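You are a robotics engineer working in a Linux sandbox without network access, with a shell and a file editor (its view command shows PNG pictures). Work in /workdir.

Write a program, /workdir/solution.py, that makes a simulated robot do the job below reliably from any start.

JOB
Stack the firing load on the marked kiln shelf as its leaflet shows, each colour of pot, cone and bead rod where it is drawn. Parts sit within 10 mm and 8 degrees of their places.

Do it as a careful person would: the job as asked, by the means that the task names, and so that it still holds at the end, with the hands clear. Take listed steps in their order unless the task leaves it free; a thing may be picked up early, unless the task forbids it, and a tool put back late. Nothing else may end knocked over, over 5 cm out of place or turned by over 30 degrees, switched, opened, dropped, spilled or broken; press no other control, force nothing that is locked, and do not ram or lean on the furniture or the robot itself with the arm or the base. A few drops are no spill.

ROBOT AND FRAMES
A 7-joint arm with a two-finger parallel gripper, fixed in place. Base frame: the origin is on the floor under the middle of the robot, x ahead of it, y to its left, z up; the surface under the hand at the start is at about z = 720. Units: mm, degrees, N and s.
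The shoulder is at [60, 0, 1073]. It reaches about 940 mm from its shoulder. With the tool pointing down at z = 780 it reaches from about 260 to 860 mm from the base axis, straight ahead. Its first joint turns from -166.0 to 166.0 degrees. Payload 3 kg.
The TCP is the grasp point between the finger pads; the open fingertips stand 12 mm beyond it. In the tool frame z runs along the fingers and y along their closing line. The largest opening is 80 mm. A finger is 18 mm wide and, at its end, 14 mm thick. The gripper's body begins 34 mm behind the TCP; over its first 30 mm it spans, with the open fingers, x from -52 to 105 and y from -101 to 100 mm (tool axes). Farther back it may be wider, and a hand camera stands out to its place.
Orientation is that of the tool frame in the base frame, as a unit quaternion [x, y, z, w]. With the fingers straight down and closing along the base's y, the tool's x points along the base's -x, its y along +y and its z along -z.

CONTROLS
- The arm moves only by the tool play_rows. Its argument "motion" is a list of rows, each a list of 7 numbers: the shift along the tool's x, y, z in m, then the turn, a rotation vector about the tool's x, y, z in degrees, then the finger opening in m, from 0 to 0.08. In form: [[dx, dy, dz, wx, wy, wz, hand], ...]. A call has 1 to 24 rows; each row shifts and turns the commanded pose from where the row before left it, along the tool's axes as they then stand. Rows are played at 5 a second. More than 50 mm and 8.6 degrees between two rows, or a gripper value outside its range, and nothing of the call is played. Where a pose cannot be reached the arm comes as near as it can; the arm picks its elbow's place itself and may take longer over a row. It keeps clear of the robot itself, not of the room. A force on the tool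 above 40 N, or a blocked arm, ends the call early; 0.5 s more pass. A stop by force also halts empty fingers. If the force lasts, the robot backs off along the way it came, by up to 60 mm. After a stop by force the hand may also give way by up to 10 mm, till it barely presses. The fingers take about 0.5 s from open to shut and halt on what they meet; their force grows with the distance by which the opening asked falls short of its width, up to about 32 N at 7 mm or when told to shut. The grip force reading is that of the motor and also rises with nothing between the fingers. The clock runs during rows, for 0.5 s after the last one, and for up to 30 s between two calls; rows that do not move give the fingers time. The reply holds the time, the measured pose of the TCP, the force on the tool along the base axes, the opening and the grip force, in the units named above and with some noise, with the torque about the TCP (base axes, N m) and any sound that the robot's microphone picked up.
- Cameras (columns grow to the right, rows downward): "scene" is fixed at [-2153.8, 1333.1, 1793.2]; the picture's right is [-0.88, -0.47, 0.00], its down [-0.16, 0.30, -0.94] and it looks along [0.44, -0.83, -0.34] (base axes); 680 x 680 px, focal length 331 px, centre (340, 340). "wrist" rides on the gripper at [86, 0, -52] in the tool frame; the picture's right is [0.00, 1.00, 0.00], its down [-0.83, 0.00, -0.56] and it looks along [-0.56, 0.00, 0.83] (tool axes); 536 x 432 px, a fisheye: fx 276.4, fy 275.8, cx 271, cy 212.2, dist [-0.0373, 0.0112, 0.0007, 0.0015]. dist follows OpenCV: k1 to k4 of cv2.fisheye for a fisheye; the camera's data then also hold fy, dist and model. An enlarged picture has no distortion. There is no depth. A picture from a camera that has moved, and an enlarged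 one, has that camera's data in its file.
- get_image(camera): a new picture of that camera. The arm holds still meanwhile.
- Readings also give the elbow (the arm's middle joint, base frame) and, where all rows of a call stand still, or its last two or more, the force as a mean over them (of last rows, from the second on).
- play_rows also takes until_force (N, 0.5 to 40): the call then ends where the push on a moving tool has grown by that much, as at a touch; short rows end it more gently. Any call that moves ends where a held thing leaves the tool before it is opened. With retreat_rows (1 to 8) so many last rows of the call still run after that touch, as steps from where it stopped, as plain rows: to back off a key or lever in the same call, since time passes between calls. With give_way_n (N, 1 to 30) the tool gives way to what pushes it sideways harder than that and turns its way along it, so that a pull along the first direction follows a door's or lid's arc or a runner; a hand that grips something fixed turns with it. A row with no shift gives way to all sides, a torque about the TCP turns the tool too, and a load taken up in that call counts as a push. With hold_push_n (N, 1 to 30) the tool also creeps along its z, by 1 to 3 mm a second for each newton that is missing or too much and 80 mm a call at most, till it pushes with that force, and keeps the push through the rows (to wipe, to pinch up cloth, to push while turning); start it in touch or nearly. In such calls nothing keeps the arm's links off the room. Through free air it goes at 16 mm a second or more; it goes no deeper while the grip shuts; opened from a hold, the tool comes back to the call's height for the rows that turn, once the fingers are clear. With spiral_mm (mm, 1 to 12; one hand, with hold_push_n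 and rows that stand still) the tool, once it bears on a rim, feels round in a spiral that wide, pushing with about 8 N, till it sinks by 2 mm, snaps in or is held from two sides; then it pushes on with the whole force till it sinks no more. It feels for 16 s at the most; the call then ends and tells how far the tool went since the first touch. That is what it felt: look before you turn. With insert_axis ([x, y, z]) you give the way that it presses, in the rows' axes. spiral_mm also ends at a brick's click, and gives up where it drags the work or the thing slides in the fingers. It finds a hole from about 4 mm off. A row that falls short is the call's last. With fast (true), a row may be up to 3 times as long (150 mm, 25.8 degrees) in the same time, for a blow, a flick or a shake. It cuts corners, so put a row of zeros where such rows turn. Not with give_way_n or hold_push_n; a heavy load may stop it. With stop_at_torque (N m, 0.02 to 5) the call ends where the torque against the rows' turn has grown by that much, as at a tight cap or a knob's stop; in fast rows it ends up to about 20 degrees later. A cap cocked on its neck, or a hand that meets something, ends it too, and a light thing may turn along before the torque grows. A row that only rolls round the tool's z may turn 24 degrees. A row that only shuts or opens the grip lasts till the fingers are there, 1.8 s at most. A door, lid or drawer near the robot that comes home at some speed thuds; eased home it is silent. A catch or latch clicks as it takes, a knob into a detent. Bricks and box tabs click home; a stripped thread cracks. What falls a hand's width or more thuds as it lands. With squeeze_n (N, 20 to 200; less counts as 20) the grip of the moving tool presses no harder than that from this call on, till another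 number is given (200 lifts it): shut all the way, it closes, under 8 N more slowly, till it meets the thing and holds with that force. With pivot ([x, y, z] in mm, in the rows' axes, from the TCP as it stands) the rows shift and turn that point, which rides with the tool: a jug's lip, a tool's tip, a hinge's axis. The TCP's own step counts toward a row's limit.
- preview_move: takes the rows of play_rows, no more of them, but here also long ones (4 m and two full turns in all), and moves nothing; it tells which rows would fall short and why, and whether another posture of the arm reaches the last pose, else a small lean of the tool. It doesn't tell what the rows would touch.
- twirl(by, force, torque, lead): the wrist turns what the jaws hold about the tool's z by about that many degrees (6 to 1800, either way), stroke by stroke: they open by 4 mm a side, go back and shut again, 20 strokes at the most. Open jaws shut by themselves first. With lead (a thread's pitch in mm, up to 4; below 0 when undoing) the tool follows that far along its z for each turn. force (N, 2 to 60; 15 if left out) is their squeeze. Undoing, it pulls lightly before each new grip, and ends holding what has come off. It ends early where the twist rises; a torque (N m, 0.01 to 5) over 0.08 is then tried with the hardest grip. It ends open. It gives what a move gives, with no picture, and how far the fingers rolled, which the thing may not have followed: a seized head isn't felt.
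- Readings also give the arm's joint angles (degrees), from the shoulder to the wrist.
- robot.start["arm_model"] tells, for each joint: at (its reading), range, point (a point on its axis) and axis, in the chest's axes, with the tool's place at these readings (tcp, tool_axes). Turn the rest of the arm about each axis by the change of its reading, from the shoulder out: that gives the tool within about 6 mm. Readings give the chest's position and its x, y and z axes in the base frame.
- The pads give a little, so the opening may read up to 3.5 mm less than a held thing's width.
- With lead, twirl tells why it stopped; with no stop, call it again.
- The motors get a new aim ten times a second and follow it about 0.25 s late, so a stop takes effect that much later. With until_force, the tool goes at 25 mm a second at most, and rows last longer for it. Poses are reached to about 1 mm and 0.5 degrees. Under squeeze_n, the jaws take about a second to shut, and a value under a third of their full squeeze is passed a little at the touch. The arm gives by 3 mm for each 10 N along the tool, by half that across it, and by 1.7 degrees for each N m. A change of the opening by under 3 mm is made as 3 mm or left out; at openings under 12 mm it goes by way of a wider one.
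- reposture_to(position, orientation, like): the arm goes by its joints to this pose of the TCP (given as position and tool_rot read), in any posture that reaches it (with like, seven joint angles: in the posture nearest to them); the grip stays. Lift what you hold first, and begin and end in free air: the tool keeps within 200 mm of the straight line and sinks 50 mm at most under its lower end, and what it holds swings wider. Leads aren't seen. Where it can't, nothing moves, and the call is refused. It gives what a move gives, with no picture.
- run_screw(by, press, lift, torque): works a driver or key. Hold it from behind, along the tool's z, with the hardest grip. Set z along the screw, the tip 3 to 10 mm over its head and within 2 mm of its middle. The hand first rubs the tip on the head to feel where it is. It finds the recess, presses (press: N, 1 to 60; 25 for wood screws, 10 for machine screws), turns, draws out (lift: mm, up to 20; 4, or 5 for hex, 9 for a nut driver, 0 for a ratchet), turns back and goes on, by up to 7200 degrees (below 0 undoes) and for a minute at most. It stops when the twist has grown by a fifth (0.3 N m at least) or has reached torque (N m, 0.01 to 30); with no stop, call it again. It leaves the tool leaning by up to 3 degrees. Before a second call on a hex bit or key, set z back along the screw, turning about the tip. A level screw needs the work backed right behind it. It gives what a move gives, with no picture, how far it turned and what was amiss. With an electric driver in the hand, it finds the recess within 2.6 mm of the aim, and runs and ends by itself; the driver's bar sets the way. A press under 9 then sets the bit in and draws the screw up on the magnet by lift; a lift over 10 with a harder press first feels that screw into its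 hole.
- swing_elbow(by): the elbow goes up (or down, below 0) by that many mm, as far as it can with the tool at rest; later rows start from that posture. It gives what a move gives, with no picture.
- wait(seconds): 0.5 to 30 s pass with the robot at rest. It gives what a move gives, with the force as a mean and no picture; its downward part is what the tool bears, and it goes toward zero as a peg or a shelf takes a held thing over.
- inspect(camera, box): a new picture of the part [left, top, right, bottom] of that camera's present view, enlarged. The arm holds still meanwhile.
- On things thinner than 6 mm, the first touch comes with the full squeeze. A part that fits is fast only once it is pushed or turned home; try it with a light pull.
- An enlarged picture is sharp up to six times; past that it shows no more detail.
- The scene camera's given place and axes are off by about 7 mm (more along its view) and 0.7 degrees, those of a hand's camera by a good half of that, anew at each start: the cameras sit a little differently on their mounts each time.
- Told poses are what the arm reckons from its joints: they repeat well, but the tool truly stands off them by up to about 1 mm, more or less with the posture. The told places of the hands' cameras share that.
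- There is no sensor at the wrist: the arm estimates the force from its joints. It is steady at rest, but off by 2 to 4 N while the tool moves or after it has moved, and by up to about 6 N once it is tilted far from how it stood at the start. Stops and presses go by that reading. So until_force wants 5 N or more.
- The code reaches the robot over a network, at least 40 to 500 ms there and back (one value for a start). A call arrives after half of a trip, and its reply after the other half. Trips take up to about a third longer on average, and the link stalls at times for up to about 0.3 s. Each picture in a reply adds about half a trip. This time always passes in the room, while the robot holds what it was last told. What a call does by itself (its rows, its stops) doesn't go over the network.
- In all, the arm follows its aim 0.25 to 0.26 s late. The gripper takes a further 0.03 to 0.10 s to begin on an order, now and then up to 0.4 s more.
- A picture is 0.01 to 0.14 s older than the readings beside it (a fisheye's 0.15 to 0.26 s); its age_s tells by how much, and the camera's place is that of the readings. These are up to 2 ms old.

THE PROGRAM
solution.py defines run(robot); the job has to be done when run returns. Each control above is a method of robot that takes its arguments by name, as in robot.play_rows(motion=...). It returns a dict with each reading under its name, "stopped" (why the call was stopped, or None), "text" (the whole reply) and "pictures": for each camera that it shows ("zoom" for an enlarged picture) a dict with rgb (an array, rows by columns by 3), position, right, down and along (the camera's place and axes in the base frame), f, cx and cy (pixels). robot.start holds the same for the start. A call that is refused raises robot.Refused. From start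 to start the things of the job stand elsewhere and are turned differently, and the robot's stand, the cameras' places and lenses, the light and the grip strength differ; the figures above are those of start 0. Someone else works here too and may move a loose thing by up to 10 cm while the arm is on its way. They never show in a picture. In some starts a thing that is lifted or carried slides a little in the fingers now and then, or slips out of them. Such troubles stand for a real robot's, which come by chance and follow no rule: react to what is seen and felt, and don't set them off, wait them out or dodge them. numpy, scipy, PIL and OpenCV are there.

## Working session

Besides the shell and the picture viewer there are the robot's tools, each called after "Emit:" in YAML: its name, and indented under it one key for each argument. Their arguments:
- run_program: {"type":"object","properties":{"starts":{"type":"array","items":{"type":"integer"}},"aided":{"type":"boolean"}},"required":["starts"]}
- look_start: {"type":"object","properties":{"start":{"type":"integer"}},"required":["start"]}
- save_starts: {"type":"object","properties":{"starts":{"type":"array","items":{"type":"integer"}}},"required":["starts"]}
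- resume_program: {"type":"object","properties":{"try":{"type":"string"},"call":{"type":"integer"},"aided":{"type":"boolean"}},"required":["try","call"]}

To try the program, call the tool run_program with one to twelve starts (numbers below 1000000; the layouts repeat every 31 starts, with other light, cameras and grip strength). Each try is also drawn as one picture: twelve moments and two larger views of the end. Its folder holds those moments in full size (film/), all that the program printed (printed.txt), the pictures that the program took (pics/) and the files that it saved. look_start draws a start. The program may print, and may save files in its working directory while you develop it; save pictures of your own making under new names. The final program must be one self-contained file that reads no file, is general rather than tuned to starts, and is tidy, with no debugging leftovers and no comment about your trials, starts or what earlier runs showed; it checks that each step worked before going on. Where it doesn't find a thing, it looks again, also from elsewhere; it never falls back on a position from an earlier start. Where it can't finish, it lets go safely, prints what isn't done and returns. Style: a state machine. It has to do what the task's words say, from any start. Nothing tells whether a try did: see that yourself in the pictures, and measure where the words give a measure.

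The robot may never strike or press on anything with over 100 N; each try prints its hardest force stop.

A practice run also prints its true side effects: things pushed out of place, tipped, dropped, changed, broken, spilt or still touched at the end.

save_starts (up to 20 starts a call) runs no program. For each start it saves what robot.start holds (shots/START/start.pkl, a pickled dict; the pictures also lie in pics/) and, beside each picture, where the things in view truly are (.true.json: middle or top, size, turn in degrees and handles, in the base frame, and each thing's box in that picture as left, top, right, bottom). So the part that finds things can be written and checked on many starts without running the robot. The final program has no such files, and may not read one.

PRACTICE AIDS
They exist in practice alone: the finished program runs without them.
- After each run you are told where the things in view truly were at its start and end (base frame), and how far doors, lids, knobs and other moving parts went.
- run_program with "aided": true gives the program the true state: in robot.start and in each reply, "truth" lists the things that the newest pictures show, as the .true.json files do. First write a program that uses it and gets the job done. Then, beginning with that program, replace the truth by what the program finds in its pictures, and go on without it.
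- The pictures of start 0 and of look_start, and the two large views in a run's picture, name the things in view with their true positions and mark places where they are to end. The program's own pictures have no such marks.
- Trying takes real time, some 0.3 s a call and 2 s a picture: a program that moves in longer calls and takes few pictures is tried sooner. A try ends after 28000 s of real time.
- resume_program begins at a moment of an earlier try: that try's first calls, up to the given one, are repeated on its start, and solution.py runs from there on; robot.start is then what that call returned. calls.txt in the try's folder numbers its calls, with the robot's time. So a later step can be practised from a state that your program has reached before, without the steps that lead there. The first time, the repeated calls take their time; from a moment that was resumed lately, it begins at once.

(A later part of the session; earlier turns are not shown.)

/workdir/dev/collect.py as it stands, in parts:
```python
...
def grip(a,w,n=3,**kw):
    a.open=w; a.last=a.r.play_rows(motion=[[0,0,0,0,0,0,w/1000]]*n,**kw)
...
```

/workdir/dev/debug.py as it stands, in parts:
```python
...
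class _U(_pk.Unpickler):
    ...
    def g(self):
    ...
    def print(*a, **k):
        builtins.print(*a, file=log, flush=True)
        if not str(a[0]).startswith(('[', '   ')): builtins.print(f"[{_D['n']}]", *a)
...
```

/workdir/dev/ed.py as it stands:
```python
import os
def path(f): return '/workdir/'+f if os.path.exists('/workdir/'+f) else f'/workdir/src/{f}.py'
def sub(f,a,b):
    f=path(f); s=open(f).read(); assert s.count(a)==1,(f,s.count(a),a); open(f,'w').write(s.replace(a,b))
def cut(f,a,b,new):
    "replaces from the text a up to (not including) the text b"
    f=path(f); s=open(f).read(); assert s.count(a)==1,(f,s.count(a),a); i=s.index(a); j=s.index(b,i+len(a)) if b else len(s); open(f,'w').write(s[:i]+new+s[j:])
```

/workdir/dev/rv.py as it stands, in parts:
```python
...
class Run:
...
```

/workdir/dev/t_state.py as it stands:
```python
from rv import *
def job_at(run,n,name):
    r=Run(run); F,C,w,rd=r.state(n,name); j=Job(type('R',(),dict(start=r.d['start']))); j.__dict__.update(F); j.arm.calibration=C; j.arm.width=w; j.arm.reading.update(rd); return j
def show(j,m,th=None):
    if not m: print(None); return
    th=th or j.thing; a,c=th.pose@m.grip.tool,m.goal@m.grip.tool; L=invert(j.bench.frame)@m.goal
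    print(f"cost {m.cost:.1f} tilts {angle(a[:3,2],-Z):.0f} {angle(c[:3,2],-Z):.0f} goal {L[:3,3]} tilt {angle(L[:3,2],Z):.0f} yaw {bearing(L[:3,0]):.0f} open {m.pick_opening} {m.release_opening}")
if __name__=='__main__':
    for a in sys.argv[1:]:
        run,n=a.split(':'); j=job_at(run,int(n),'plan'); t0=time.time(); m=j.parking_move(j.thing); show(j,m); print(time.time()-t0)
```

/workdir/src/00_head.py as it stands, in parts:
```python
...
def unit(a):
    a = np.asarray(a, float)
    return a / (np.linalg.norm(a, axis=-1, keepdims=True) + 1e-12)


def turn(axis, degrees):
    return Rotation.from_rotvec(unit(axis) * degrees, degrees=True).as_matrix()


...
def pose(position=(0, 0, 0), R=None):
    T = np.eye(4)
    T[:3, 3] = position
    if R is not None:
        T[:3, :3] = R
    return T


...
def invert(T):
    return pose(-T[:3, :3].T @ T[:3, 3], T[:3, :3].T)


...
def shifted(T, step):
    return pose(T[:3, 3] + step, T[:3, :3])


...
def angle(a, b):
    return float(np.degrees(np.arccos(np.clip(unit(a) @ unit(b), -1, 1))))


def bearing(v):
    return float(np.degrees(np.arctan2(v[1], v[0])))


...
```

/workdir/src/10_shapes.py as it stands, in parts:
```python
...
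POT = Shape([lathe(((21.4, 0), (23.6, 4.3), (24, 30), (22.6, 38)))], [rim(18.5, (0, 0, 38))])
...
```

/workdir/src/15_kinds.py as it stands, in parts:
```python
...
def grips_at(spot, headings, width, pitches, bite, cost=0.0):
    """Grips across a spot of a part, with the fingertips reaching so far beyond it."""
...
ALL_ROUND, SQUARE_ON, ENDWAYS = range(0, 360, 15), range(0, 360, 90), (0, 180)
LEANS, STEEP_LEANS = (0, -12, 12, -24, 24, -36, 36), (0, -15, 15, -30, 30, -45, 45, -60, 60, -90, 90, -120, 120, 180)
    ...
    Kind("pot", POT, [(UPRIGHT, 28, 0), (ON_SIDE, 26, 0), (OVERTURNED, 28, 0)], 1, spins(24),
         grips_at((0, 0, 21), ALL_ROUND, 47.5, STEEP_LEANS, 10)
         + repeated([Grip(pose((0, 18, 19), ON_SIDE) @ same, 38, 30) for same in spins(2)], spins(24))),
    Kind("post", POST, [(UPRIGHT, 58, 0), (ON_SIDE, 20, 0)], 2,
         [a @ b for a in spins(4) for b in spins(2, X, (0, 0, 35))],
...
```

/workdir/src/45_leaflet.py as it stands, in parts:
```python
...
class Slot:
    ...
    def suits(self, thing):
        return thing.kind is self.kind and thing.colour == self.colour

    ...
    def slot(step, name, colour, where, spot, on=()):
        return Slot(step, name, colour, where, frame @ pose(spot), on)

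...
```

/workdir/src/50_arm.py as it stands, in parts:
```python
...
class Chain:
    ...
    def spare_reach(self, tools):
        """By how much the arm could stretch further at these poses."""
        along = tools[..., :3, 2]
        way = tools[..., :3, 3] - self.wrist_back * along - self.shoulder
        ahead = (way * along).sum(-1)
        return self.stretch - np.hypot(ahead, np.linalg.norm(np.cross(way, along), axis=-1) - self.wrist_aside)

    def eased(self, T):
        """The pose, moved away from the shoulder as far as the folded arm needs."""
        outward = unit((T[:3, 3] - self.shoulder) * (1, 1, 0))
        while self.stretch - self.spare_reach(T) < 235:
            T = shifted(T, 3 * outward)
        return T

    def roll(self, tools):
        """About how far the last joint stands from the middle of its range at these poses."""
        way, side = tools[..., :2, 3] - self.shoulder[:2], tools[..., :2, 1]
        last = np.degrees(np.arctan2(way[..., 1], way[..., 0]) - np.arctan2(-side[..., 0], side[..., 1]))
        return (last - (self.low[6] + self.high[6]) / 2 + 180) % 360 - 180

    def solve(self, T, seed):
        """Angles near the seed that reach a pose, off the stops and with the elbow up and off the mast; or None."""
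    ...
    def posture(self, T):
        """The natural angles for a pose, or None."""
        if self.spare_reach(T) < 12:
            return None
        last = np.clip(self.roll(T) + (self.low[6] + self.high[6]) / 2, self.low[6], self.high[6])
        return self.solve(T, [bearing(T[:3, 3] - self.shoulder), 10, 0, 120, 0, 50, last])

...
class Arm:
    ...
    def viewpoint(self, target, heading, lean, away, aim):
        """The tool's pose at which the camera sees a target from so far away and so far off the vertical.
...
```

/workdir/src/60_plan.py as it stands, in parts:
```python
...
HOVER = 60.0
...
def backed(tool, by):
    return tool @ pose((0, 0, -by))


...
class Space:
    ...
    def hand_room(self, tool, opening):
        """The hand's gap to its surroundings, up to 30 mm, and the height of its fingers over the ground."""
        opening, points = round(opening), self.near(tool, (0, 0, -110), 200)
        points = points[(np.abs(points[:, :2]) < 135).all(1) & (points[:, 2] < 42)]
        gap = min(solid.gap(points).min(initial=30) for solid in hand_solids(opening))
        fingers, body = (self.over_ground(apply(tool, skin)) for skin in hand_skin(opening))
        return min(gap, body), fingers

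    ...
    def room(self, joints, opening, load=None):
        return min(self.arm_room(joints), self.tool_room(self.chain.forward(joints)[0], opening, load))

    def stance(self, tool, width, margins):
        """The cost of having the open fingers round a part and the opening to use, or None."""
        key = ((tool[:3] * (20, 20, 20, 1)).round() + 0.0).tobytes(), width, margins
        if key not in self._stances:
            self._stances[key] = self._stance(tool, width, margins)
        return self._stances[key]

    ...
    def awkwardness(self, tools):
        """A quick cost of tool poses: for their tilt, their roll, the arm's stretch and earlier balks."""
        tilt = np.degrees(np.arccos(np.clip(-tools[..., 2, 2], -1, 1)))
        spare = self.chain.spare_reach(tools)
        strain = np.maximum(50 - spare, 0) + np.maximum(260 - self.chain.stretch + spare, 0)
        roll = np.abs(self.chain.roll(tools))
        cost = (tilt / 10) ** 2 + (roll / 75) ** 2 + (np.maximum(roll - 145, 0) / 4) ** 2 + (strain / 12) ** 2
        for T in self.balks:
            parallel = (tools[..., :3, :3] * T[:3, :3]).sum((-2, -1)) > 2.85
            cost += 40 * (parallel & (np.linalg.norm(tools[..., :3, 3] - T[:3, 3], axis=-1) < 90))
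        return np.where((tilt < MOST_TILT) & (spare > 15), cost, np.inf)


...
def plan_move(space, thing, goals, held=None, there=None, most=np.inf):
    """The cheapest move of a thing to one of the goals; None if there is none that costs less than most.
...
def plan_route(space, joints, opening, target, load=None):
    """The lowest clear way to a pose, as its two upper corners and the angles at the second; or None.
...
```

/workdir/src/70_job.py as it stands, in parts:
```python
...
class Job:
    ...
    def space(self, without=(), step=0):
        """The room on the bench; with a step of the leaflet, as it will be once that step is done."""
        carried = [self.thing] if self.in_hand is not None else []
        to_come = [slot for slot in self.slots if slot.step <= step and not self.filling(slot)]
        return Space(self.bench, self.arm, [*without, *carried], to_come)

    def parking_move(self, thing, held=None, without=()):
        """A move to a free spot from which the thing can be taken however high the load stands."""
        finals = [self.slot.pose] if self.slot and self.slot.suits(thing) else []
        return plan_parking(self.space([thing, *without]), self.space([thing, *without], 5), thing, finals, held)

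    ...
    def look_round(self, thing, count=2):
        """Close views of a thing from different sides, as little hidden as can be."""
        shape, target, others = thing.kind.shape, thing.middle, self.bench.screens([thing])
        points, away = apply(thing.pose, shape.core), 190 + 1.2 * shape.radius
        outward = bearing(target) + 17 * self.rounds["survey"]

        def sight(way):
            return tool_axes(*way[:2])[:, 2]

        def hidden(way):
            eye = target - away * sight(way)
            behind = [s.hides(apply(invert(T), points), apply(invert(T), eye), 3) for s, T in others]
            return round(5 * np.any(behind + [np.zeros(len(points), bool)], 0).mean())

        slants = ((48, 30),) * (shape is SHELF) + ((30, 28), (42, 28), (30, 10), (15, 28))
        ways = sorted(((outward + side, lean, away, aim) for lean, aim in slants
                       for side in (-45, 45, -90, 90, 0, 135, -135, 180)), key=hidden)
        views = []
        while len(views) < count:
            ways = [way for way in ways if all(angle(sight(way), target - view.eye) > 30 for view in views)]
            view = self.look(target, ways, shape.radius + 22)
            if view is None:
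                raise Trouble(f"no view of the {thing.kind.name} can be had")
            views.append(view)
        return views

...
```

Emit:
run_program:
  starts: [26,19,16,18]
  aided: true

```text
start 26: the program ran to its end; ended at 423 s after 272 calls; force stops 0; side effects: none; picture: runs/022_start26/film.png
truly, at the start (base frame, mm): kiln stilt middle [477.0, 158.0, 737.0], turned -81.0 degrees; little pink pot middle [913.0, 181.0, 744.0], turned 82.0 degrees; kiln stilt middle [771.0, 127.0, 737.0], turned -95.0 degrees; little blue pot middle [864.0, 74.0, 749.0], turned 65.0 degrees; kiln stilt middle [782.0, 48.0, 737.0], turned 144.0 degrees; little green pot middle [688.0, 227.0, 749.0], turned 146.0 degrees; tall kiln post middle [157.0, 533.0, 755.0], turned -88.0 degrees; tall kiln post middle [257.0, 537.0, 765.0], turned -86.0 degrees; tall kiln post middle [299.0, 368.0, 765.0], turned 105.0 degrees; plain kiln shelf middle [414.0, 506.0, 774.0], turned -45.0 degrees; cone holder middle [408.0, 233.0, 738.0], turned 40.0 degrees; red witness cone middle [373.0, 352.0, 759.0], turned -45.0 degrees; yellow witness cone middle [377.0, 299.0, 759.0], turned -45.0 degrees; grey witness cone middle [331.0, 309.0, 759.0], turned -45.0 degrees; bead rack middle [588.0, 116.0, 751.0], turned -132.0 degrees; orange bead rod middle [728.0, 14.0, 750.0], turned -45.0 degrees
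truly, at the end (base frame, mm): kiln stilt middle [568.0, 375.0, 746.0], turned -45.0 degrees; little pink pot middle [913.0, 181.0, 744.0], turned 82.0 degrees; kiln stilt middle [644.0, 297.0, 746.0], turned -45.0 degrees; little blue pot middle [568.0, 375.0, 773.0], turned 141.0 degrees; kiln stilt middle [555.0, 286.0, 746.0], turned 135.0 degrees; little green pot middle [644.0, 299.0, 773.0], turned 159.0 degrees; tall kiln post middle [157.0, 533.0, 755.0], turned -88.0 degrees; tall kiln post middle [257.0, 537.0, 765.0], turned -86.0 degrees; tall kiln post middle [299.0, 368.0, 765.0], turned 105.0 degrees; plain kiln shelf middle [414.0, 506.0, 774.0], turned -45.0 degrees; cone holder middle [408.0, 233.0, 738.0], turned 40.0 degrees; red witness cone middle [373.0, 352.0, 759.0], turned -45.0 degrees; yellow witness cone middle [377.0, 299.0, 759.0], turned -45.0 degrees; grey witness cone middle [331.0, 309.0, 759.0], turned -45.0 degrees; bead rack middle [588.0, 116.0, 751.0], turned -132.0 degrees; orange bead rod middle [728.0, 14.0, 750.0], turned -45.0 degrees
[198] locate: no view of the pot can be had
[221] locate: no view of the pot can be had
[244] locate: no view of the pot can be had
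[267] locate: no view of the pot can be had
[272] Not done: pink pot (front), tan post (back), tan post (right), tan post (left), white shelf (on the posts), tan rack (back), clay holder (front), red cone (left), yellow cone (middle), grey cone (right), orange rod (front), purple rod (back).
[272] calls 272 pics 64 real 352 clock 423.3

start 19: the program ran to its end; ended at 956 s after 675 calls; force stops 0; side effects: none; picture: runs/022_start19/film.png
truly, at the start (base frame, mm): kiln stilt middle [367.0, -430.0, 735.0], turned -175.0 degrees; little pink pot middle [716.0, -487.0, 746.0], turned 158.0 degrees; kiln stilt middle [388.0, -308.0, 737.0], turned -42.0 degrees; little blue pot middle [627.0, -518.0, 749.0], turned -91.0 degrees; kiln stilt middle [562.0, -559.0, 732.0], turned 169.0 degrees; little green pot middle [681.0, -319.0, 749.0], turned -87.0 degrees; tall kiln post middle [398.0, 237.0, 765.0], turned 162.0 degrees; tall kiln post middle [411.0, 173.0, 765.0], turned -138.0 degrees; tall kiln post middle [426.0, 79.0, 765.0], turned -62.0 degrees; plain kiln shelf middle [600.0, 115.0, 774.0], turned -90.0 degrees; cone holder middle [408.0, -140.0, 738.0], turned -33.0 degrees; red witness cone middle [463.0, 35.0, 759.0], turned -90.0 degrees; yellow witness cone middle [428.0, -5.0, 759.0], turned -90.0 degrees; grey witness cone middle [403.0, 35.0, 759.0], turned -90.0 degrees; bead rack middle [479.0, -316.0, 751.0], turned -68.0 degrees; orange bead rod middle [475.0, -455.0, 750.0], turned -90.0 degrees
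truly, at the end (base frame, mm): kiln stilt middle [545.0, -141.0, 746.0], turned -90.0 degrees; tall kiln post middle [517.0, -73.0, 774.0], turned 90.0 degrees; tall kiln post middle [518.0, -210.0, 774.0], turned -180.0 degrees; plain kiln shelf middle [584.0, -141.0, 813.0], turned -90.0 degrees; cone holder middle [535.0, -141.0, 826.0], turned 90.0 degrees; red witness cone middle [533.0, -109.0, 851.0], turned -91.0 degrees; yellow witness cone middle [532.0, -141.0, 851.0], turned -90.0 degrees; grey witness cone middle [532.0, -173.0, 851.0], turned -89.0 degrees; bead rack middle [620.0, -142.0, 839.0], turned 90.0 degrees; orange bead rod middle [604.0, -142.0, 854.0], turned 90.0 degrees; purple bead rod middle [636.0, -142.0, 854.0], turned 90.0 degrees; marked kiln shelf middle [585.0, -140.0, 734.0], turned -90.0 degrees; kiln board middle [540.0, -140.0, 745.0], turned -90.0 degrees; firing load leaflet middle [842.0, -139.0, 853.0], turned -95.0 degrees
[246] carry: there is no clear way to the part's place
[675] The load is stacked as the leaflet shows.
[675] calls 675 pics 133 real 875 clock 956.2

start 16: the program ran to its end; ended at 998 s after 712 calls; force stops 0; side effects: none; picture: runs/022_start16/film.png
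truly, at the start (base frame, mm): kiln stilt middle [507.0, -66.0, 733.0], turned 22.0 degrees; little pink pot middle [783.0, 204.0, 739.0], turned -39.0 degrees; kiln stilt middle [608.0, 127.0, 737.0], turned -45.0 degrees; little blue pot middle [699.0, 11.0, 749.0], turned 58.0 degrees; kiln stilt middle [769.0, 81.0, 737.0], turned -45.0 degrees; little green pot middle [602.0, 227.0, 749.0], turned -36.0 degrees; tall kiln post middle [94.0, 599.0, 732.0], turned 117.0 degrees; tall kiln post middle [74.0, 419.0, 765.0], turned 149.0 degrees; tall kiln post middle [111.0, 364.0, 765.0], turned 20.0 degrees; plain kiln shelf middle [272.0, 506.0, 774.0], turned -45.0 degrees; cone holder middle [284.0, 242.0, 738.0], turned -4.0 degrees; red witness cone middle [232.0, 352.0, 759.0], turned -45.0 degrees; yellow witness cone middle [235.0, 299.0, 759.0], turned -45.0 degrees; grey witness cone middle [189.0, 309.0, 759.0], turned -45.0 degrees; bead rack middle [443.0, 79.0, 751.0], turned -158.0 degrees; orange bead rod middle [587.0, 14.0, 750.0], turned -45.0 degrees
truly, at the end (base frame, mm): little blue pot middle [426.0, 375.0, 773.0], turned 109.0 degrees; tall kiln post middle [346.0, 316.0, 774.0], turned 135.0 degrees; plain kiln shelf middle [441.0, 314.0, 813.0], turned -45.0 degrees; cone holder middle [409.0, 279.0, 826.0], turned -45.0 degrees; red witness cone middle [385.0, 300.0, 851.0], turned -45.0 degrees; yellow witness cone middle [406.0, 277.0, 851.0], turned -45.0 degrees; grey witness cone middle [429.0, 255.0, 851.0], turned -45.0 degrees; bead rack middle [468.0, 339.0, 839.0], turned -45.0 degrees; orange bead rod middle [456.0, 328.0, 854.0], turned -45.0 degrees; purple bead rod middle [478.0, 352.0, 854.0], turned 135.0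 degrees; marked kiln shelf middle [442.0, 315.0, 734.0], turned -45.0 degrees; kiln board middle [410.0, 283.0, 745.0], turned -45.0 degrees; firing load leaflet middle [610.0, 483.0, 853.0], turned -46.0 degrees
[418] lay_shelf: the plain shelf is not where it was laid
[483] pick: the arm stopped: stopped in row 3: the held thing left the tool; the commanded pose is now the measured one
[712] The load is stacked as the leaflet shows.
[712] calls 712 pics 140 real 921 clock 998.4

start 18: the program ran to its end; ended at 1072 s after 593 calls; force stops 0; side effects: none; picture: runs/022_start18/film.png
truly, at the start (base frame, mm): kiln stilt middle [536.0, -292.0, 737.0], turned 139.0 degrees; little pink pot middle [650.0, -349.0, 749.0], turned 173.0 degrees; kiln stilt middle [572.0, -407.0, 737.0], turned -99.0 degrees; little blue pot middle [654.0, -519.0, 749.0], turned -152.0 degrees; kiln stilt middle [580.0, -553.0, 733.0], turned -41.0 degrees; little green pot middle [637.0, -276.0, 749.0], turned -176.0 degrees; tall kiln post middle [460.0, 291.0, 755.0], turned 74.0 degrees; tall kiln post middle [460.0, 218.0, 765.0], turned 75.0 degrees; tall kiln post middle [379.0, -56.0, 765.0], turned -139.0 degrees; plain kiln shelf middle [600.0, 115.0, 774.0], turned -90.0 degrees; cone holder middle [369.0, -293.0, 736.0], turned 85.0 degrees; red witness cone middle [463.0, 35.0, 759.0], turned -90.0 degrees; yellow witness cone middle [428.0, -5.0, 759.0], turned -90.0 degrees; grey witness cone middle [403.0, 35.0, 759.0], turned -90.0 degrees; bead rack middle [450.0, -305.0, 751.0], turned -90.0 degrees; orange bead rod middle [475.0, -455.0, 750.0], turned -90.0 degrees
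truly, at the end (base frame, mm): little green pot middle [616.0, -194.0, 773.0], turned 158.0 degrees; tall kiln post middle [517.0, -72.0, 774.0], turned 0.0 degrees; tall kiln post middle [517.0, -209.0, 774.0], turned 0.0 degrees; plain kiln shelf middle [585.0, -142.0, 813.0], turned -89.0 degrees; cone holder middle [535.0, -141.0, 826.0], turned -90.0 degrees; red witness cone middle [534.0, -109.0, 851.0], turned -90.0 degrees; yellow witness cone middle [533.0, -141.0, 851.0], turned -90.0 degrees; grey witness cone middle [533.0, -173.0, 851.0], turned -90.0 degrees; bead rack middle [620.0, -139.0, 839.0], turned -90.0 degrees; orange bead rod middle [604.0, -140.0, 854.0], turned 90.0 degrees; purple bead rod middle [636.0, -141.0, 854.0], turned 90.0 degrees; marked kiln shelf middle [585.0, -140.0, 734.0], turned -90.0 degrees; kiln board middle [540.0, -140.0, 745.0], turned -90.0 degrees; firing load leaflet middle [852.0, -91.0, 853.0], turned -82.0 degrees
[593] The load is stacked as the leaflet shows.
[593] calls 593 pics 117 real 927 clock 1072.3
```

```bash
cd /workdir && tail -22 runs/022_start26/log.txt | cut -c1-400; echo ------19; grep -B12 -A22 "no clear way" runs/022_start19/log.txt | cut -c1-300; echo -----16; grep -B10 -A42 "not where it was laid" runs/022_start16/log.txt | cut -c1-300
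```

```text
     #195 pot 1s1v m0.90 [54.6 30.5 16. ] t0.1 y14.9 err [ 0.7 -0.6  0.4] true 0 159.0
[195 294s] locate pink pot (front)
locate: no view of the pot can be had
[198 299s] recover 
[200 302s] survey 
     found 17 shelf[-255,15,37]t0 rack[144,-138,13]t0 holder[-66,-182,-1]t0 pot[327,138,8]t14 post[-456,-147,17]t1 post[-388,-74,28]t0 post[-239,-163,28]t1 cone[-174,-122,23]t3 cone[-135,-155,21]t1 cone[-176,-181,22]t3 rod[315,-111,11]t1 rod[315,-161,11]t0
[218 325s] locate pink pot (front)
locate: no view of the pot can be had
[221 340s] recover 
[223 343s] survey 
     found 17 shelf[-255,15,37]t0 rack[144,-138,12]t1 holder[-66,-182,0]t0 pot[329,139,5]t17 post[-456,-147,17]t1 post[-388,-74,26]t1 post[-239,-163,26]t0 cone[-174,-120,22]t1 cone[-134,-155,20]t0 cone[-174,-180,21]t1 rod[315,-111,11]t1 rod[315,-161,11]t1
[241 364s] locate pink pot (front)
locate: no view of the pot can be had
[244 378s] recover 
[246 381s] survey 
     found 17 shelf[-255,15,37]t0 rack[144,-138,12]t0 holder[-66,-182,0]t0 pot[328,139,6]t16 post[-457,-147,16]t0 post[-388,-74,26]t1 post[-239,-164,26]t0 cone[-175,-121,22]t4 cone[-134,-154,20]t1 cone[-174,-180,22]t1 rod[315,-111,12]t1 rod[315,-162,11]t1
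[264 402s] locate pink pot (front)
locate: no view of the pot can be had
[267 416s] recover 
[269 419s] finish 
Not done: pink pot (front), tan post (back), tan post (right), tan post (left), white shelf (on the posts), tan rack (back), clay holder (front), red cone (left), yellow cone (middle), grey cone (right), orange rod (front), purple rod (back).
calls 272 pics 64 real 352 clock 423.3
------19
[218 299s] set_down 
     #220 pot 1s1v m0.74 [55.  29.4 55.3] t0.4 y15.1 err [-2.  -0.8  0.2] true 1 -74.0
     stop 224 stopped in row 9 z 776.1 F [-0.4, 1.6, 0.7]
     down dz 0.2 slid [0. 0. 0. 0. 0. 0.] o 44.2
     #230 pot 1s1v m0.91 [55.  30.1 15.7] t0.2 y15.5 err [-1.1 -0.6 -0.4] true 0 -74.0
[230 312s] locate pink pot (front)
     #237 pot 5s2v m0.81 [346.8 123.8 -10.1] t24.1 y-1.4 err [-0.9 -0.5 -0.9] true 24 158.0
     #237 pot 1s2v m0.81 [346.8 123.8 -10.2] t24.1 y-0.5 err [-0.8 -0.5 -1. ] true 24 158.0
     cost 33.6 tilts 27 45 roll -143 -106 open 63.5 57.5 park False
[237 322s] pick 
     #240 pot 1s1v m0.87 [346.8 124.7  -9.5] t24.1 y-1.0 err [ 0.1 -0.6 -0.2] true 24 158.0
     held 44.2
carry: there is no clear way to the part's place
[246 336s] recover 
     stop 251 stopped in row 1 z 752.6 F [-0.7, 3.5, 0.8]
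[254 351s] survey 
     found 17 shelf[-254,15,37]t0 rack[176,-106,13]t0 holder[1,-177,1]t0 pot[272,-11,12]t2 post[-218,-160,27]t0 post[-312,-175,28]t1 post[-379,-188,27]t4 cone[-174,-120,22]t1 cone[-135,-155,21]t0 cone[-177,-181,21]t6 rod[315,-110,12]t0 rod[315,-160,12]t1
[273 372s] locate pink pot (front)
     #279 pot 2s2v m0.87 [270.7 -10.4  -8.4] t0.2 y-6.7 err [-0.7 -0.3 -0.5] true 0 50.0
     #279 pot 1s2v m0.87 [270.7 -10.4  -8.4] t0.2 y-6.7 err [-0.7 -0.3 -0.5] true 0 50.0
     cost 0.0 tilts 0 0 roll -2 -1 open 63.5 57.5 park False
[279 388s] pick 
     #282 pot 1s1v m0.87 [270.9 -10.7  -8.3] t0.2 y-6.7 err [-0.9 -0.6 -0.4] true 0 50.0
     held 44.4
[292 406s] set_down 
     #294 pot 1s1v m0.73 [  1.  -39.6  54.5] t0.7 y15.0 err [-1.7 -0.8 -0.6] true 1 70.0
     stop 298 stopped in row 7 z 777.5 F [-1.1, 1.7, -0.3]
     down dz 1.6 slid [0. 0. 0. 0. 0. 0.] o 44.4
     #304 pot 1s1v m0.90 [  0.2 -39.7  15.8] t0.2 y15.5 err [-1.9 -0.8 -0.3] true 0 70.0
[304 419s] locate tan post (back)
     #310 post 2s2v m0.92 [-218.3 -159.2   -9.6] t0.1 y28.3 err [-1.2 -1.2 -1.7] true 0 -62.0
     #310 post 3s2v m0.92 [-218.3 -159.2   -9.6] t0.1 y28.3 err [-1.2 -1.2 -1.8] true 0 -62.0
     cost 0.5 tilts 0 0 roll 29 32 open 41 35 park False
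[310 427s] pick 
     #313 post 1s1v m0.95 [-218.4 -159.3   -9.3] t0.4 y28.5 err [-1.2 -1.  -1.4] true 0 -62.0
-----16
     #385 post 1s3v m0.62 [ 68.7 -67.5   0. ] t0.2 y-89.9 err [ 0.4  0.1 -0.5] true 0 45.0
     #385 post 1s3v m0.75 [-68.8 -67.8  69.6] t179.7 y89.9 err [ 0.1  1.2 -0.9] true 0 135.0
[385 521s] locate white shelf (on the posts)
     #391 shelf 1s2v m0.92 [-255.    14.9   31.5] t0.2 y0.0 err [0.7 0.3 0.5] true 0 -45.0
     #391 shelf 1s2v m0.92 [-255.    14.9   31.5] t0.2 y0.0 err [0.7 0.3 0.5] true 0 -45.0
[391 534s] plan_shelf 
[391 534s] lift_shelf 
[400 558s] lay_shelf 
     shelf slide [-4.6 -0.  -0. ] 0.0
     #418 shelf 1s2v m0.55 [-0.6 -1.6 69.9] t0.2 y0.4 err [-0.   0.7 -0.1] true 0 -45.0
lay_shelf: the plain shelf is not where it was laid
[418 589s] recover 
[420 593s] survey 
     found 17 rack[168,-166,12]t0 holder[317,52,-1]t2 cone[-174,-122,21]t3 cone[-135,-155,21]t1 cone[-176,-181,21]t3 rod[315,-111,11]t2 rod[316,-161,12]t1
[438 613s] locate tan rack (back)
     #444 rack 5s2v m0.73 [ 167.5 -166.6   -8.3] t0.6 y66.8 err [0.1 0.4 0.2] true 0 -158.0
     #444 rack 1s2v m0.73 [ 167.5 -166.6   -8.3] t0.6 y66.8 err [0.1 0.4 0.2] true 0 -158.0
     cost 0.7 tilts 1 0 roll 35 -50 open 72 66 park False
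[444 629s] pick 
     #447 rack 1s1v m0.73 [ 166.9 -166.5   -8.1] t0.3 y67.1 err [-0.1  0.7  0.4] true 0 -158.0
     held 55.4
[456 649s] set_down 
     #458 rack 1s1v m0.67 [  0.4  36.4 119.3] t0.6 y179.5 err [0.5 0.8 0.7] true 0 -46.0
     stop 462 stopped in row 7 z 833.2 F [-0.1, 1.4, 2.3]
     down dz 1.3 slid [0. 0. 0. 0. 0. 0.] o 55.4
     #468 rack 1s1v m0.72 [ 1.  35.9 79.8] t0.1 y179.5 err [0.6 0.2 0.2] true 0 -46.0
[468 662s] locate clay holder (front)
     #474 holder 2s2v m0.95 [315.7  51.8  -9. ] t0.2 y90.1 err [ 0.5  1.  -0.6] true 0 -135.0
     #474 holder 1s2v m0.95 [315.7  51.8  -9. ] t0.2 y90.1 err [ 0.5  1.  -0.6] true 0 -135.0
     cost 0.5 tilts 0 0 roll 11 -51 open 50 44 park False
[474 671s] pick 
     #477 holder 1s1v m0.93 [315.8  51.7  -8.8] t0.3 y90.1 err [ 0.4  0.9 -0.3] true 0 -135.0
     stop 483 stopped in row 3: the held thing left the tool; the commanded pose is now the measured one z 784.4 F [-0.9, -0.7, -0.1]
pick: the arm stopped: stopped in row 3: the held thing left the tool; the commanded pose is now the measured one
[483 684s] recover 
[487 690s] survey 
     found 17 holder[316,52,-1]t0 cone[-174,-121,22]t1 cone[-134,-156,22]t1 cone[-174,-181,20]t2 rod[316,-111,12]t0 rod[316,-161,12]t2
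[507 715s] locate clay holder (front)
     #513 holder 2s2v m0.95 [315.2  51.5  -8.9] t0.2 y89.8 err [-0.1  0.2 -0.4] true 0 -135.0
     #513 holder 1s2v m0.95 [315.2  51.5  -8.9] t0.2 y89.8 err [-0.1  0.2 -0.5] true 0 -135.0
     cost 38.5 tilts 30 30 roll 11 -53 open 50 44 park False
[513 726s] pick 
     #516 holder 1s1v m0.85 [315.2  52.   -8.9] t0.3 y89.7 err [ 0.3  0.5 -0.5] true 0 -135.0
     held 34.0
[526 747s] set_down 
     #528 holder 1s1v m0.90 [  1.1 -48.8 118.5] t0.3 y180.0 err [-0.1  1.2 -0. ] true 0 -45.0
     stop 532 stopped in row 7 z 836.8 F [-3.1, 0.7, 1.6]
     down dz 0.9 slid [0. 0. 0. 0. 0. 0.] o 34.0
     #538 holder 1s1v m0.98 [  1.7 -48.9  79.3] t0.2 y179.9 err [ 0.2  1.7 -0.2] true 0 -45.0
[538 759s] locate red cone (left)
     #544 cone 1s2v m0.86 [-174.9 -120.    -8.5] t0.2 y0.4 err [ 2.   2.2 -0.1] true 0 -45.0
     #544 cone 4s2v m0.86 [-174.9 -120.    -8.5] t0.2 y0.4 err [ 2.   2.3 -0.1] true 0 -45.0
     cost 2.6 tilts 0 0 roll 94 73 open 24.8 18.8 park False
```

```bash
cd /workdir/dev && export OMP_NUM_THREADS=1 && grep -h "shelf 1s2v" ../runs/01[578]*/log.txt ../runs/022*/log.txt | awk '$5 ~ /^m/ {print}' | grep " 69\.\| 70\." | awk '{print $5}' | sort | uniq -c | tr '\n' ' '; cat > t_far.py <<'EOF'
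from t_state import *
r=Run('022_start26'); print([k for k in r.d['states']][-12:])
j=job_at('022_start26',218,'choose'); 
th=[t for t in j.bench.things if t.colour=='pink'][0]; print(th.middle, th.pose[:3,2])
arm=j.arm; space=j.space(); target=th.middle; away=190+1.2*POT.radius; outward=bearing(target)
for aw in (away,away*1.35):
  for lean,aim in ((30,28),(42,28),(30,10),(15,28),(52,28),(52,10),(42,10),(60,28)):
    row=[]
    for side in (-90,-45,-25,0,25,45,90):
        tool=arm.viewpoint(target,outward+side,lean,aw,aim); q=arm.chain.posture(tool)
        row.append('%4.0f/%s'%(arm.chain.spare_reach(tool),'  --' if q is None else '%4.0f'%space.room(q,80)))
    print(round(aw),lean,aim,' '.join(row))
EOF
python3 t_far.py
```

```text
[(173, 'plan'), (173, 'pick'), (182, 'carry'), (183, 'set_down'), (195, 'choose'), (198, 'recover'), (218, 'choose'), (221, 'recover'), (241, 'choose'), (244, 'recover'), (264, 'choose'), (267, 'recover')]
[913.58 182.49 746.75] [0.17 0.16 0.97]
225 30 28  -67/  --  -43/  --  -36/  --  -33/  --  -36/  --  -43/  --  -66/  --
225 42 28  -73/  --    4/  --   27/  30   38/  30   28/  30    6/  --  -71/  --
225 30 10  -72/  --  -10/  --    7/  --   15/  30    8/  --   -9/  --  -70/  --
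225 15 28  -67/  -- -110/  -- -123/  -- -129/  -- -123/  -- -111/  --  -69/  --
225 52 28  -83/  --   36/  30   71/  30   88/  30   73/  30   40/  30  -79/  --
225 52 10  -97/  --   63/  30  107/  30  126/  30  109/  30   67/  30  -91/  --
225 42 10  -83/  --   34/  30   66/  30   82/  30   68/  30   37/  30  -79/  --
225 60 28  -93/  --   57/  24  100/  30  121/  30  103/  30   61/  30  -88/  --
304 30 28  -75/  --  -23/  --   -7/  --    1/  --   -6/  --  -21/  --  -73/  --
304 42 28  -85/  --   33/  30   70/  30   89/  30   72/  30   37/  30  -81/  --
304 30 10  -85/  --    9/  --   36/  30   50/  30   38/  30   11/  --  -81/  --
304 15 28  -72/  -- -102/  -- -111/  -- -116/  -- -112/  -- -103/  --  -73/  --
304 52 28  -99/  --   71/  30  125/  30  152/  30  128/  30   76/  30  -93/  --
304 52 10 -117/  --   97/  30  161/  30  192/  30  165/  30  103/  30 -109/  --
304 42 10  -99/  --   62/  30  110/  30  134/  30  113/  30   66/  30  -94/  --
304 60 28 -112/  --   95/  30  161/  30  193/  30  164/  30  101/  30 -105/  --
```

```bash
cd /workdir/dev && export OMP_NUM_THREADS=1 && grep -h " shelf " ../runs/01[578]*/log.txt ../runs/022*/log.txt | grep "#" | awk '{print $3,$4,($0 ~ / (69|70|71)\.[0-9]*\]/)?"top":"rail"}' | sort | uniq -c | awk '$4=="top"{printf "%s:%s ",$3,$1}'; echo; cat > t_far.py <<'EOF'
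from t_state import *
j=job_at('022_start26',218,'choose'); 
th=[t for t in j.bench.things if t.colour=='pink'][0]
ax=unit(np.r_[j.bench.frame[:3,1]*np.sin(np.radians(17))+Z*np.cos(np.radians(17))])
for yaw in (0,5,10):
  th.pose=pose((913,181,744),Rotation.align_vectors([ax],[Z])[0].as_matrix()@turn(Z,yaw))@pose(-POT.middle)
  arm=j.arm; space=j.space([th])
  for name,grips in (('now',th.kind.grips),('shallow',grips_at((0,0,25),ALL_ROUND,47.5,STEEP_LEANS,4))):
    tools=th.pose@np.array([g.tool for g in grips]); sp=arm.chain.spare_reach(tools); aw=space.awkwardness(tools)
    for k in np.argsort(-sp)[:6]:
        T=tools[k]; print(yaw,name,'spare %.1f tilt %.0f roll %.0f aw %.0f'%(sp[k],angle(T[:3,2],-Z),arm.chain.roll(T),aw[k]), arm.chain.solve(T,[10,60,0,50,0,60,45]), space.stance(T,47.5,(16,10,6)), space.hand_room(T,63))
EOF
python3 t_far.py
```

```text
m0.55:1 m0.56:1 m0.57:1 m0.65:1 m0.66:1 m0.67:1 m0.68:2 m0.69:4 m0.72:1 m0.73:3 m0.74:4 m0.75:1 m0.77:3 m0.78:1 m0.80:1 m0.81:2 m0.82:1 m0.83:2 m0.87:1 m0.62:1 m0.64:1 m0.65:1 m0.66:1 m0.67:1 m0.68:2 m0.72:1 m0.73:1 
0 now spare 28.1 tilt 74 roll -79 aw inf None None (-74.55453214904401, -31.010328333289294)
0 now spare 28.1 tilt 74 roll 101 aw inf None None (-70.72931312511946, -30.87953899427191)
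0 now spare 27.3 tilt 78 roll 102 aw inf None None (-78.87466768386912, -36.409205184155894)
0 now spare 27.3 tilt 78 roll -78 aw inf [  26.     79.82  -22.63   52.52 -141.3    26.25   69.66] None (-82.69988670774956, -36.40920518415794)
0 now spare 25.6 tilt 82 roll 102 aw inf None None (-83.5119559386801, -40.214219604762775)
0 now spare 25.6 tilt 82 roll -78 aw inf [  24.85   81.19  -15.59   51.59 -118.29   39.06   44.74] None (-87.33717496254474, -40.21421960475584)
0 shallow spare 20.2 tilt 46 roll 41 aw 27 [ 11.63  80.3   -2.89  52.93 -20.89   1.15  13.42] None (-29.971632803647594, 12.317332077374544)
0 shallow spare 20.2 tilt 46 roll -139 aw 31 None None (6.524915236489846, 11.990380990762333)
0 shallow spare 19.1 tilt 49 roll 56 aw 31 [ 20.24  81.04 -19.55  49.89 -40.05   8.93  55.59] None (-36.536133152736284, 9.40474396257207)
0 shallow spare 19.1 tilt 49 roll -124 aw 33 None None (1.1743168569668114, 8.9436180510653)
0 shallow spare 19.0 tilt 74 roll 26 aw inf None None (-71.29543669132772, 12.182464173811354)
0 shallow spare 19.0 tilt 74 roll -154 aw inf [  2.61  82.45  19.16  44.2  125.5   20.03  22.18] None (-21.567589380926165, 12.194776739514054)
5 now spare 29.1 tilt 73 roll 101 aw inf None None (-69.64123757740947, -30.44463247927081)
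5 now spare 29.1 tilt 73 roll -79 aw inf None None (-73.4664566013422, -30.678078995489955)
5 now spare 28.4 tilt 80 roll -78 aw inf [  25.26   80.1   -18.13   52.97 -124.56   34.22   51.74] None (-85.77994645648141, -38.90222705933695)
5 now spare 28.4 tilt 80 roll 102 aw inf None None (-81.954727432612, -38.90222705934127)
5 now spare 23.8 tilt 77 roll 102 aw inf None None (-77.37527755567305, -35.24714925619003)
5 now spare 23.8 tilt 77 roll -78 aw inf [  25.92   79.93  -23.41   51.81 -152.68   24.12   80.49] None (-81.20049657955985, -35.2471492561956)
5 shallow spare 20.4 tilt 73 roll 21 aw inf None None (-70.06444720702632, 12.142682335293443)
5 shallow spare 20.4 tilt 73 roll -159 aw inf [  3.13  81.71  15.96  45.85 116.62  24.39  32.9 ] None (-20.33659989661976, 12.492691271716126)
5 shallow spare 20.1 tilt 45 roll 36 aw 27 [  7.44  80.38   5.96  53.41 -15.19   1.57  -2.88] None (-28.014246055552803, 13.25932590370644)
5 shallow spare 20.1 tilt 45 roll -144 aw 30 None None (8.17389985270836, 13.11560074768181)
5 shallow spare 20.1 tilt 80 roll -114 aw inf None None (-29.105049391945272, 6.547512968899014)
5 shallow spare 20.1 tilt 80 roll 66 aw inf None None (-82.6748147084079, 7.0811126919462595)
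10 now spare 29.0 tilt 79 roll -78 aw inf [  25.74   79.76  -20.71   53.13 -131.99   29.78   60.  ] None (-84.23025233555256, -37.630663129371555)
10 now spare 29.0 tilt 79 roll 102 aw inf None None (-80.40503331167793, -37.630663129372806)
10 now spare 27.7 tilt 73 roll -79 aw inf None None (-72.47962853166098, -30.354234269654512)
10 now spare 27.7 tilt 73 roll 101 aw inf None None (-68.65440950771972, -30.19483461669938)
10 now spare 25.2 tilt 74 roll 102 aw inf None None (-71.9103552389339, -31.36165807322766)
10 now spare 25.2 tilt 74 roll -78 aw inf None None (-75.73557426285026, -31.361658073250283)
10 shallow spare 20.2 tilt 47 roll 46 aw 28 [ 15.54  80.52 -10.99  52.2  -26.69   2.18  29.2 ] None (-32.05512047299146, 11.28923312780978)
10 shallow spare 20.2 tilt 47 roll -134 aw 31 None None (4.799823991470021, 10.914592105331621)
10 shallow spare 20.2 tilt 79 roll 61 aw inf None None (-81.20443802467241, 7.715009637049093)
10 shallow spare 20.2 tilt 79 roll -119 aw inf None None (-29.525432744058662, 7.215746974619719)
10 shallow spare 19.7 tilt 44 roll 31 aw 26 [  3.82  80.73  13.9   53.55  -8.5    3.31 -19.15] None (-26.197857123762446, 13.182645536653808)
10 shallow spare 19.7 tilt 44 roll -149 aw 31 None (np.float64(1.6702983628056634), 63.5) (9.734228071511666, 13.070401428748823)
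```

```bash
cd /workdir/dev && export OMP_NUM_THREADS=1 && cat > t_far.py <<'EOF'
from t_state import *
j=job_at('022_start26',218,'choose'); 
th=[t for t in j.bench.things if t.colour=='pink'][0]
c=j.arm.chain; print(c.low,c.high)
ax=unit(np.r_[j.bench.frame[:3,1]*np.sin(np.radians(17))+Z*np.cos(np.radians(17))])
for yaw in (0,5,10):
  th.pose=pose((913,181,744),Rotation.align_vectors([ax],[Z])[0].as_matrix()@turn(Z,yaw))@pose(-POT.middle)
  arm=j.arm; space=j.space([th])
  for name,grips in (('now',th.kind.grips),('shallow',grips_at((0,0,25),ALL_ROUND,47.5,STEEP_LEANS,4))):
    tools=th.pose@np.array([g.tool for g in grips]); sp=arm.chain.spare_reach(tools); aw=space.awkwardness(tools)
    n=0
    for k in np.argsort(-sp):
        T=tools[k]
        if angle(T[:3,2],-Z)>62 or min(space.hand_room(T,63))<1 or sp[k]<5: continue
        print(yaw,name,'spare %.1f tilt %.0f roll %.0f aw %.0f'%(sp[k],angle(T[:3,2],-Z),arm.chain.roll(T),aw[k]), space.stance(T,47.5,(16,10,6)), np.round(space.hand_room(T,63),1))
        way = [c.eased(backed(T, HOVER)), backed(T, 22), c.eased(shifted(T, 40 * Z))]
        q=c.posture(way[0]); out=[q]
        for P in [shifted(way[0], 80 * Z), *way, T]:
            q=None if q is None else c.solve(P,q); out.append(q)
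        print('      ',out[0],out[-1],[x is not None for x in out])
        n+=1
        if n>3: break
EOF
python3 t_far.py
```

```text
[-157.  -92. -157.    9. -157.  -26. -202.] [157.  92. 157. 171. 157. 172. 112.]
0 now spare 13.2 tilt 44 roll -154 aw inf (np.float64(15.371236928597037), 63.5) [3.  7.3]
       [ -15.22   73.91   32.24   70.06  -54.87    4.31 -174.29] [  -6.53   89.54   36.     45.49  -39.32   11.5  -194.  ] [True, True, True, True, True, True]
0 shallow spare 20.2 tilt 46 roll -139 aw 31 None [ 6.5 12. ]
       [  15.79   64.45  -10.5    76.84  -31.58   -7.95 -151.34] [   5.39   81.54    6.47   49.28  -45.84    4.77 -151.7 ] [True, True, True, True, True, True]
0 shallow spare 19.1 tilt 49 roll -124 aw 33 None [1.2 8.9]
       [  34.82   68.98  -34.06   75.9   -31.65   -1.8  -121.59] [  10.81   80.44   -0.7    46.37  -67.53   15.74 -115.22] [True, True, True, True, True, True]
0 shallow spare 18.7 tilt 44 roll -154 aw 35 (np.float64(3.2226030387317657), 63.5) [11.2 12.9]
       [ -15.71   72.21   32.04   71.96  -55.35    4.07 -173.21] [  -8.14   87.23   35.9    49.35  -42.42   10.66 -190.7 ] [True, True, True, True, True, True]
0 shallow spare 10.9 tilt 53 roll -109 aw inf (np.float64(10.160997190268247), 63.5) [3.6 6.5]
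       [ 27.48  66.71 -17.53  66.55 -65.69  24.71 -91.56] [  15.25   82.67   -1.57   41.1   -70.58   32.01 -102.66] [True, True, True, True, True, True]
5 now spare 11.5 tilt 43 roll -158 aw inf None [4.4 8.5]
       [ -21.51   78.94   43.46   69.12  -55.18   10.   -186.84] None [True, True, True, True, True, False]
5 shallow spare 20.1 tilt 45 roll -144 aw 30 None [ 8.2 13.1]
       [   5.19   64.85    2.27   74.82  -42.53   -5.79 -154.62] [   1.12   82.57   15.23   49.9   -42.19    4.98 -166.16] [True, True, True, True, True, True]
5 shallow spare 19.9 tilt 48 roll -129 aw 32 None [3.  9.9]
       [  31.35   67.64  -28.95   77.75  -22.22   -5.97 -137.98] [   9.61   80.73   -0.41   47.07  -61.62   10.86 -124.25] [True, True, True, True, True, True]
5 shallow spare 16.7 tilt 43 roll -159 aw 42 (np.float64(5.044731068554989), 63.5) [12.5 15.8]
       [ -22.32   77.46   43.5    70.95  -55.82    9.91 -185.72] [ -11.36   90.2    44.92   48.24  -42.56   15.16 -201.53] [True, True, True, True, True, True]
5 shallow spare 14.8 tilt 51 roll -114 aw inf None [1.2 7.3]
       [ 29.19  66.43 -22.79  69.18 -62.    16.25 -94.71] [  13.73   81.11   -1.29   44.02  -71.28   26.31 -105.05] [True, True, True, True, True, True]
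10 now spare 14.0 tilt 44 roll -149 aw inf (np.float64(19.255351038197972), 63.5) [1.6 6. ]
       [  -6.2    69.42   18.18   70.99  -51.4    -0.98 -162.53] [  -2.57   87.1    25.89   46.06  -38.52    8.02 -182.59] [True, True, True, True, True, True]
10 now spare 8.7 tilt 43 roll -163 aw inf None [5.6 9.7]
       [ -25.5    83.77   52.29   67.55  -54.12   16.05 -198.51] None [True, True, True, False, False, False]
10 shallow spare 20.2 tilt 47 roll -134 aw 31 None [ 4.8 10.9]
       [  24.58   65.66  -20.61   77.92  -23.59   -7.89 -147.1 ] [   8.07   81.1     1.4    48.1   -53.52    6.92 -136.73] [True, True, True, True, True, True]
10 shallow spare 19.7 tilt 44 roll -149 aw 31 (np.float64(1.6702983628056634), 63.5) [ 9.7 13.1]
       [  -6.24   67.59   17.68   72.98  -51.58   -1.38 -161.68] [  -3.79   84.55   25.71   49.86  -41.92    7.15 -178.97] [True, True, True, True, True, True]
10 shallow spare 17.5 tilt 50 roll -119 aw 35 (np.float64(12.618653186649034), 63.5) [2.9 8.1]
       [  32.62   67.7   -30.4    72.06  -50.94    6.53 -102.95] [  12.24   80.47   -1.02   45.56  -70.41   20.89 -109.1 ] [True, True, True, True, True, True]
10 shallow spare 13.7 tilt 43 roll -163 aw inf None [13.8 17.9]
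       [ -26.5    82.51   52.46   69.33  -54.83   16.06 -197.41] None [True, True, True, False, False, False]
```

```bash
cd /workdir && cat > /tmp/e.py <<'EOF'
import sys; sys.path.insert(0,'dev')
from ed import *
sub('15_kinds', '''         grips_at((0, 0, 21), ALL_ROUND, 47.5, STEEP_LEANS, 10)
''', '''         grips_at((0, 0, 21), ALL_ROUND, 47.5, STEEP_LEANS, 10)
         + grips_at((0, 0, 27), ALL_ROUND, 47.5, (-36, 36, -44, 44, -52, 52, -60, 60), 4, 15)
''')
sub('60_plan', "(spare > 15)", "(spare > 11)")
sub('70_job', "((30, 28), (42, 28), (30, 10), (15, 28))", "((30, 28), (42, 28), (30, 10), (15, 28), (48, 10))")
EOF
python3 /tmp/e.py; cd dev; export OMP_NUM_THREADS=1; cat > t_far.py <<'EOF'
from t_state import *
j=job_at('022_start26',218,'choose'); 
th=[t for t in j.bench.things if t.colour=='pink'][0]; j.thing=th
j.slot=[s for s in j.slots if s.suits(th)][0]
c=j.arm.chain; rng=np.random.default_rng(0)
for k in range(14):
  ax=unit(np.r_[j.bench.frame[:3,1]*np.sin(np.radians(17))+Z*np.cos(np.radians(17))]+rng.normal(0,.02,3))
  th.pose=pose((913,181,744)+rng.normal(0,1.2,3),Rotation.align_vectors([ax],[Z])[0].as_matrix()@turn(Z,rng.uniform(0,15)))@pose(-POT.middle)
  t0=time.time(); m=plan_move(j.space([th]),th,[j.slot.pose]); 
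  if not m: print('park',end=' '); m=j.parking_move(th)
  show(j,m)
  if m:
    T=th.pose@m.grip.tool; E=m.goal@m.grip.tool
    hov=c.eased(backed(T,HOVER)); r1=plan_route(j.space(),j.arm.joints,80,hov)
    q=c.solve(shifted(T,40*Z),c.posture(hov)); sp=j.space([th])
    r2=plan_route(sp,q,44,c.eased(shifted(E,40*Z)),(POT,invert(m.grip.tool)))
    print('     spare %.1f roll %.0f %.0f'%(c.spare_reach(T),c.roll(T),c.roll(E)), r1 is not None, r2 is not None, np.round(sp.hand_room(T,60),1),np.round(sp.hand_room(E,57),1),'%.1fs'%(time.time()-t0))
EOF
python3 t_far.py
```

```text
cost 70.5 tilts 39 52 goal [  0. -40.  15.] tilt 0 yaw 30 open 63.5 57.5
     spare 15.9 roll -133 -90 True True [16.2 14.4] [ 8.7 30.1] 0.6s
cost 69.8 tilts 37 52 goal [  0. -40.  15.] tilt 0 yaw 15 open 63.5 57.5
     spare 14.4 roll -139 -90 True True [17.2 12.7] [ 8.7 30.1] 0.5s
cost 70.1 tilts 39 52 goal [  0. -40.  15.] tilt 0 yaw 15 open 63.5 57.5
     spare 17.9 roll -139 -90 True True [17.7 16.5] [ 8.7 30.1] 0.5s
cost 70.4 tilts 37 52 goal [  0. -40.  15.] tilt 0 yaw 30 open 63.5 57.5
     spare 13.3 roll -139 -90 True True [19.  14.6] [ 8.7 30.1] 0.5s
cost 70.7 tilts 37 52 goal [  0. -40.  15.] tilt 0 yaw 15 open 63.5 57.5
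     spare 15.7 roll -147 -90 True True [20.5 16.5] [ 8.7 30.1] 0.5s
cost 71.1 tilts 37 52 goal [  0. -40.  15.] tilt 0 yaw 15 open 63.5 57.5
     spare 13.5 roll -144 -90 True True [18.7 14.9] [ 8.7 30.1] 0.5s
cost 69.5 tilts 36 52 goal [  0. -40.  15.] tilt 0 yaw 15 open 63.5 57.5
     spare 14.7 roll -140 -90 True True [22.1 17.5] [ 8.7 30.1] 0.5s
cost 70.1 tilts 36 52 goal [  0. -40.  15.] tilt 0 yaw 15 open 63.5 57.5
     spare 13.0 roll -141 -90 True True [19.1 14.1] [ 8.7 30.1] 0.5s
cost 69.7 tilts 37 52 goal [  0. -40.  15.] tilt 0 yaw 15 open 63.5 57.5
     spare 15.2 roll -141 -90 True True [17.4 13.4] [ 8.7 30.1] 0.5s
cost 71.1 tilts 38 52 goal [  0. -40.  15.] tilt 0 yaw 15 open 63.5 57.5
     spare 14.4 roll -141 -90 True True [18.3 15.6] [ 8.7 30.1] 0.4s
cost 70.3 tilts 38 52 goal [  0. -40.  15.] tilt 0 yaw 30 open 63.5 57.5
     spare 15.8 roll -138 -90 True True [15.5 12.8] [ 8.7 30.1] 0.4s
cost 70.3 tilts 38 52 goal [  0. -40.  15.] tilt 0 yaw 30 open 63.5 57.5
     spare 15.2 roll -135 -90 True True [16.8 14.2] [ 8.7 30.1] 0.5s
cost 70.8 tilts 39 52 goal [  0. -40.  15.] tilt 0 yaw 15 open 63.5 57.5
     spare 16.7 roll -139 -90 True True [17.6 16.2] [ 8.7 30.1] 0.5s
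cost 70.1 tilts 37 52 goal [  0. -40.  15.] tilt 0 yaw 30 open 63.5 57.5
     spare 13.3 roll -136 -90 True True [19.7 15.4] [ 8.7 30.1] 0.5s
```

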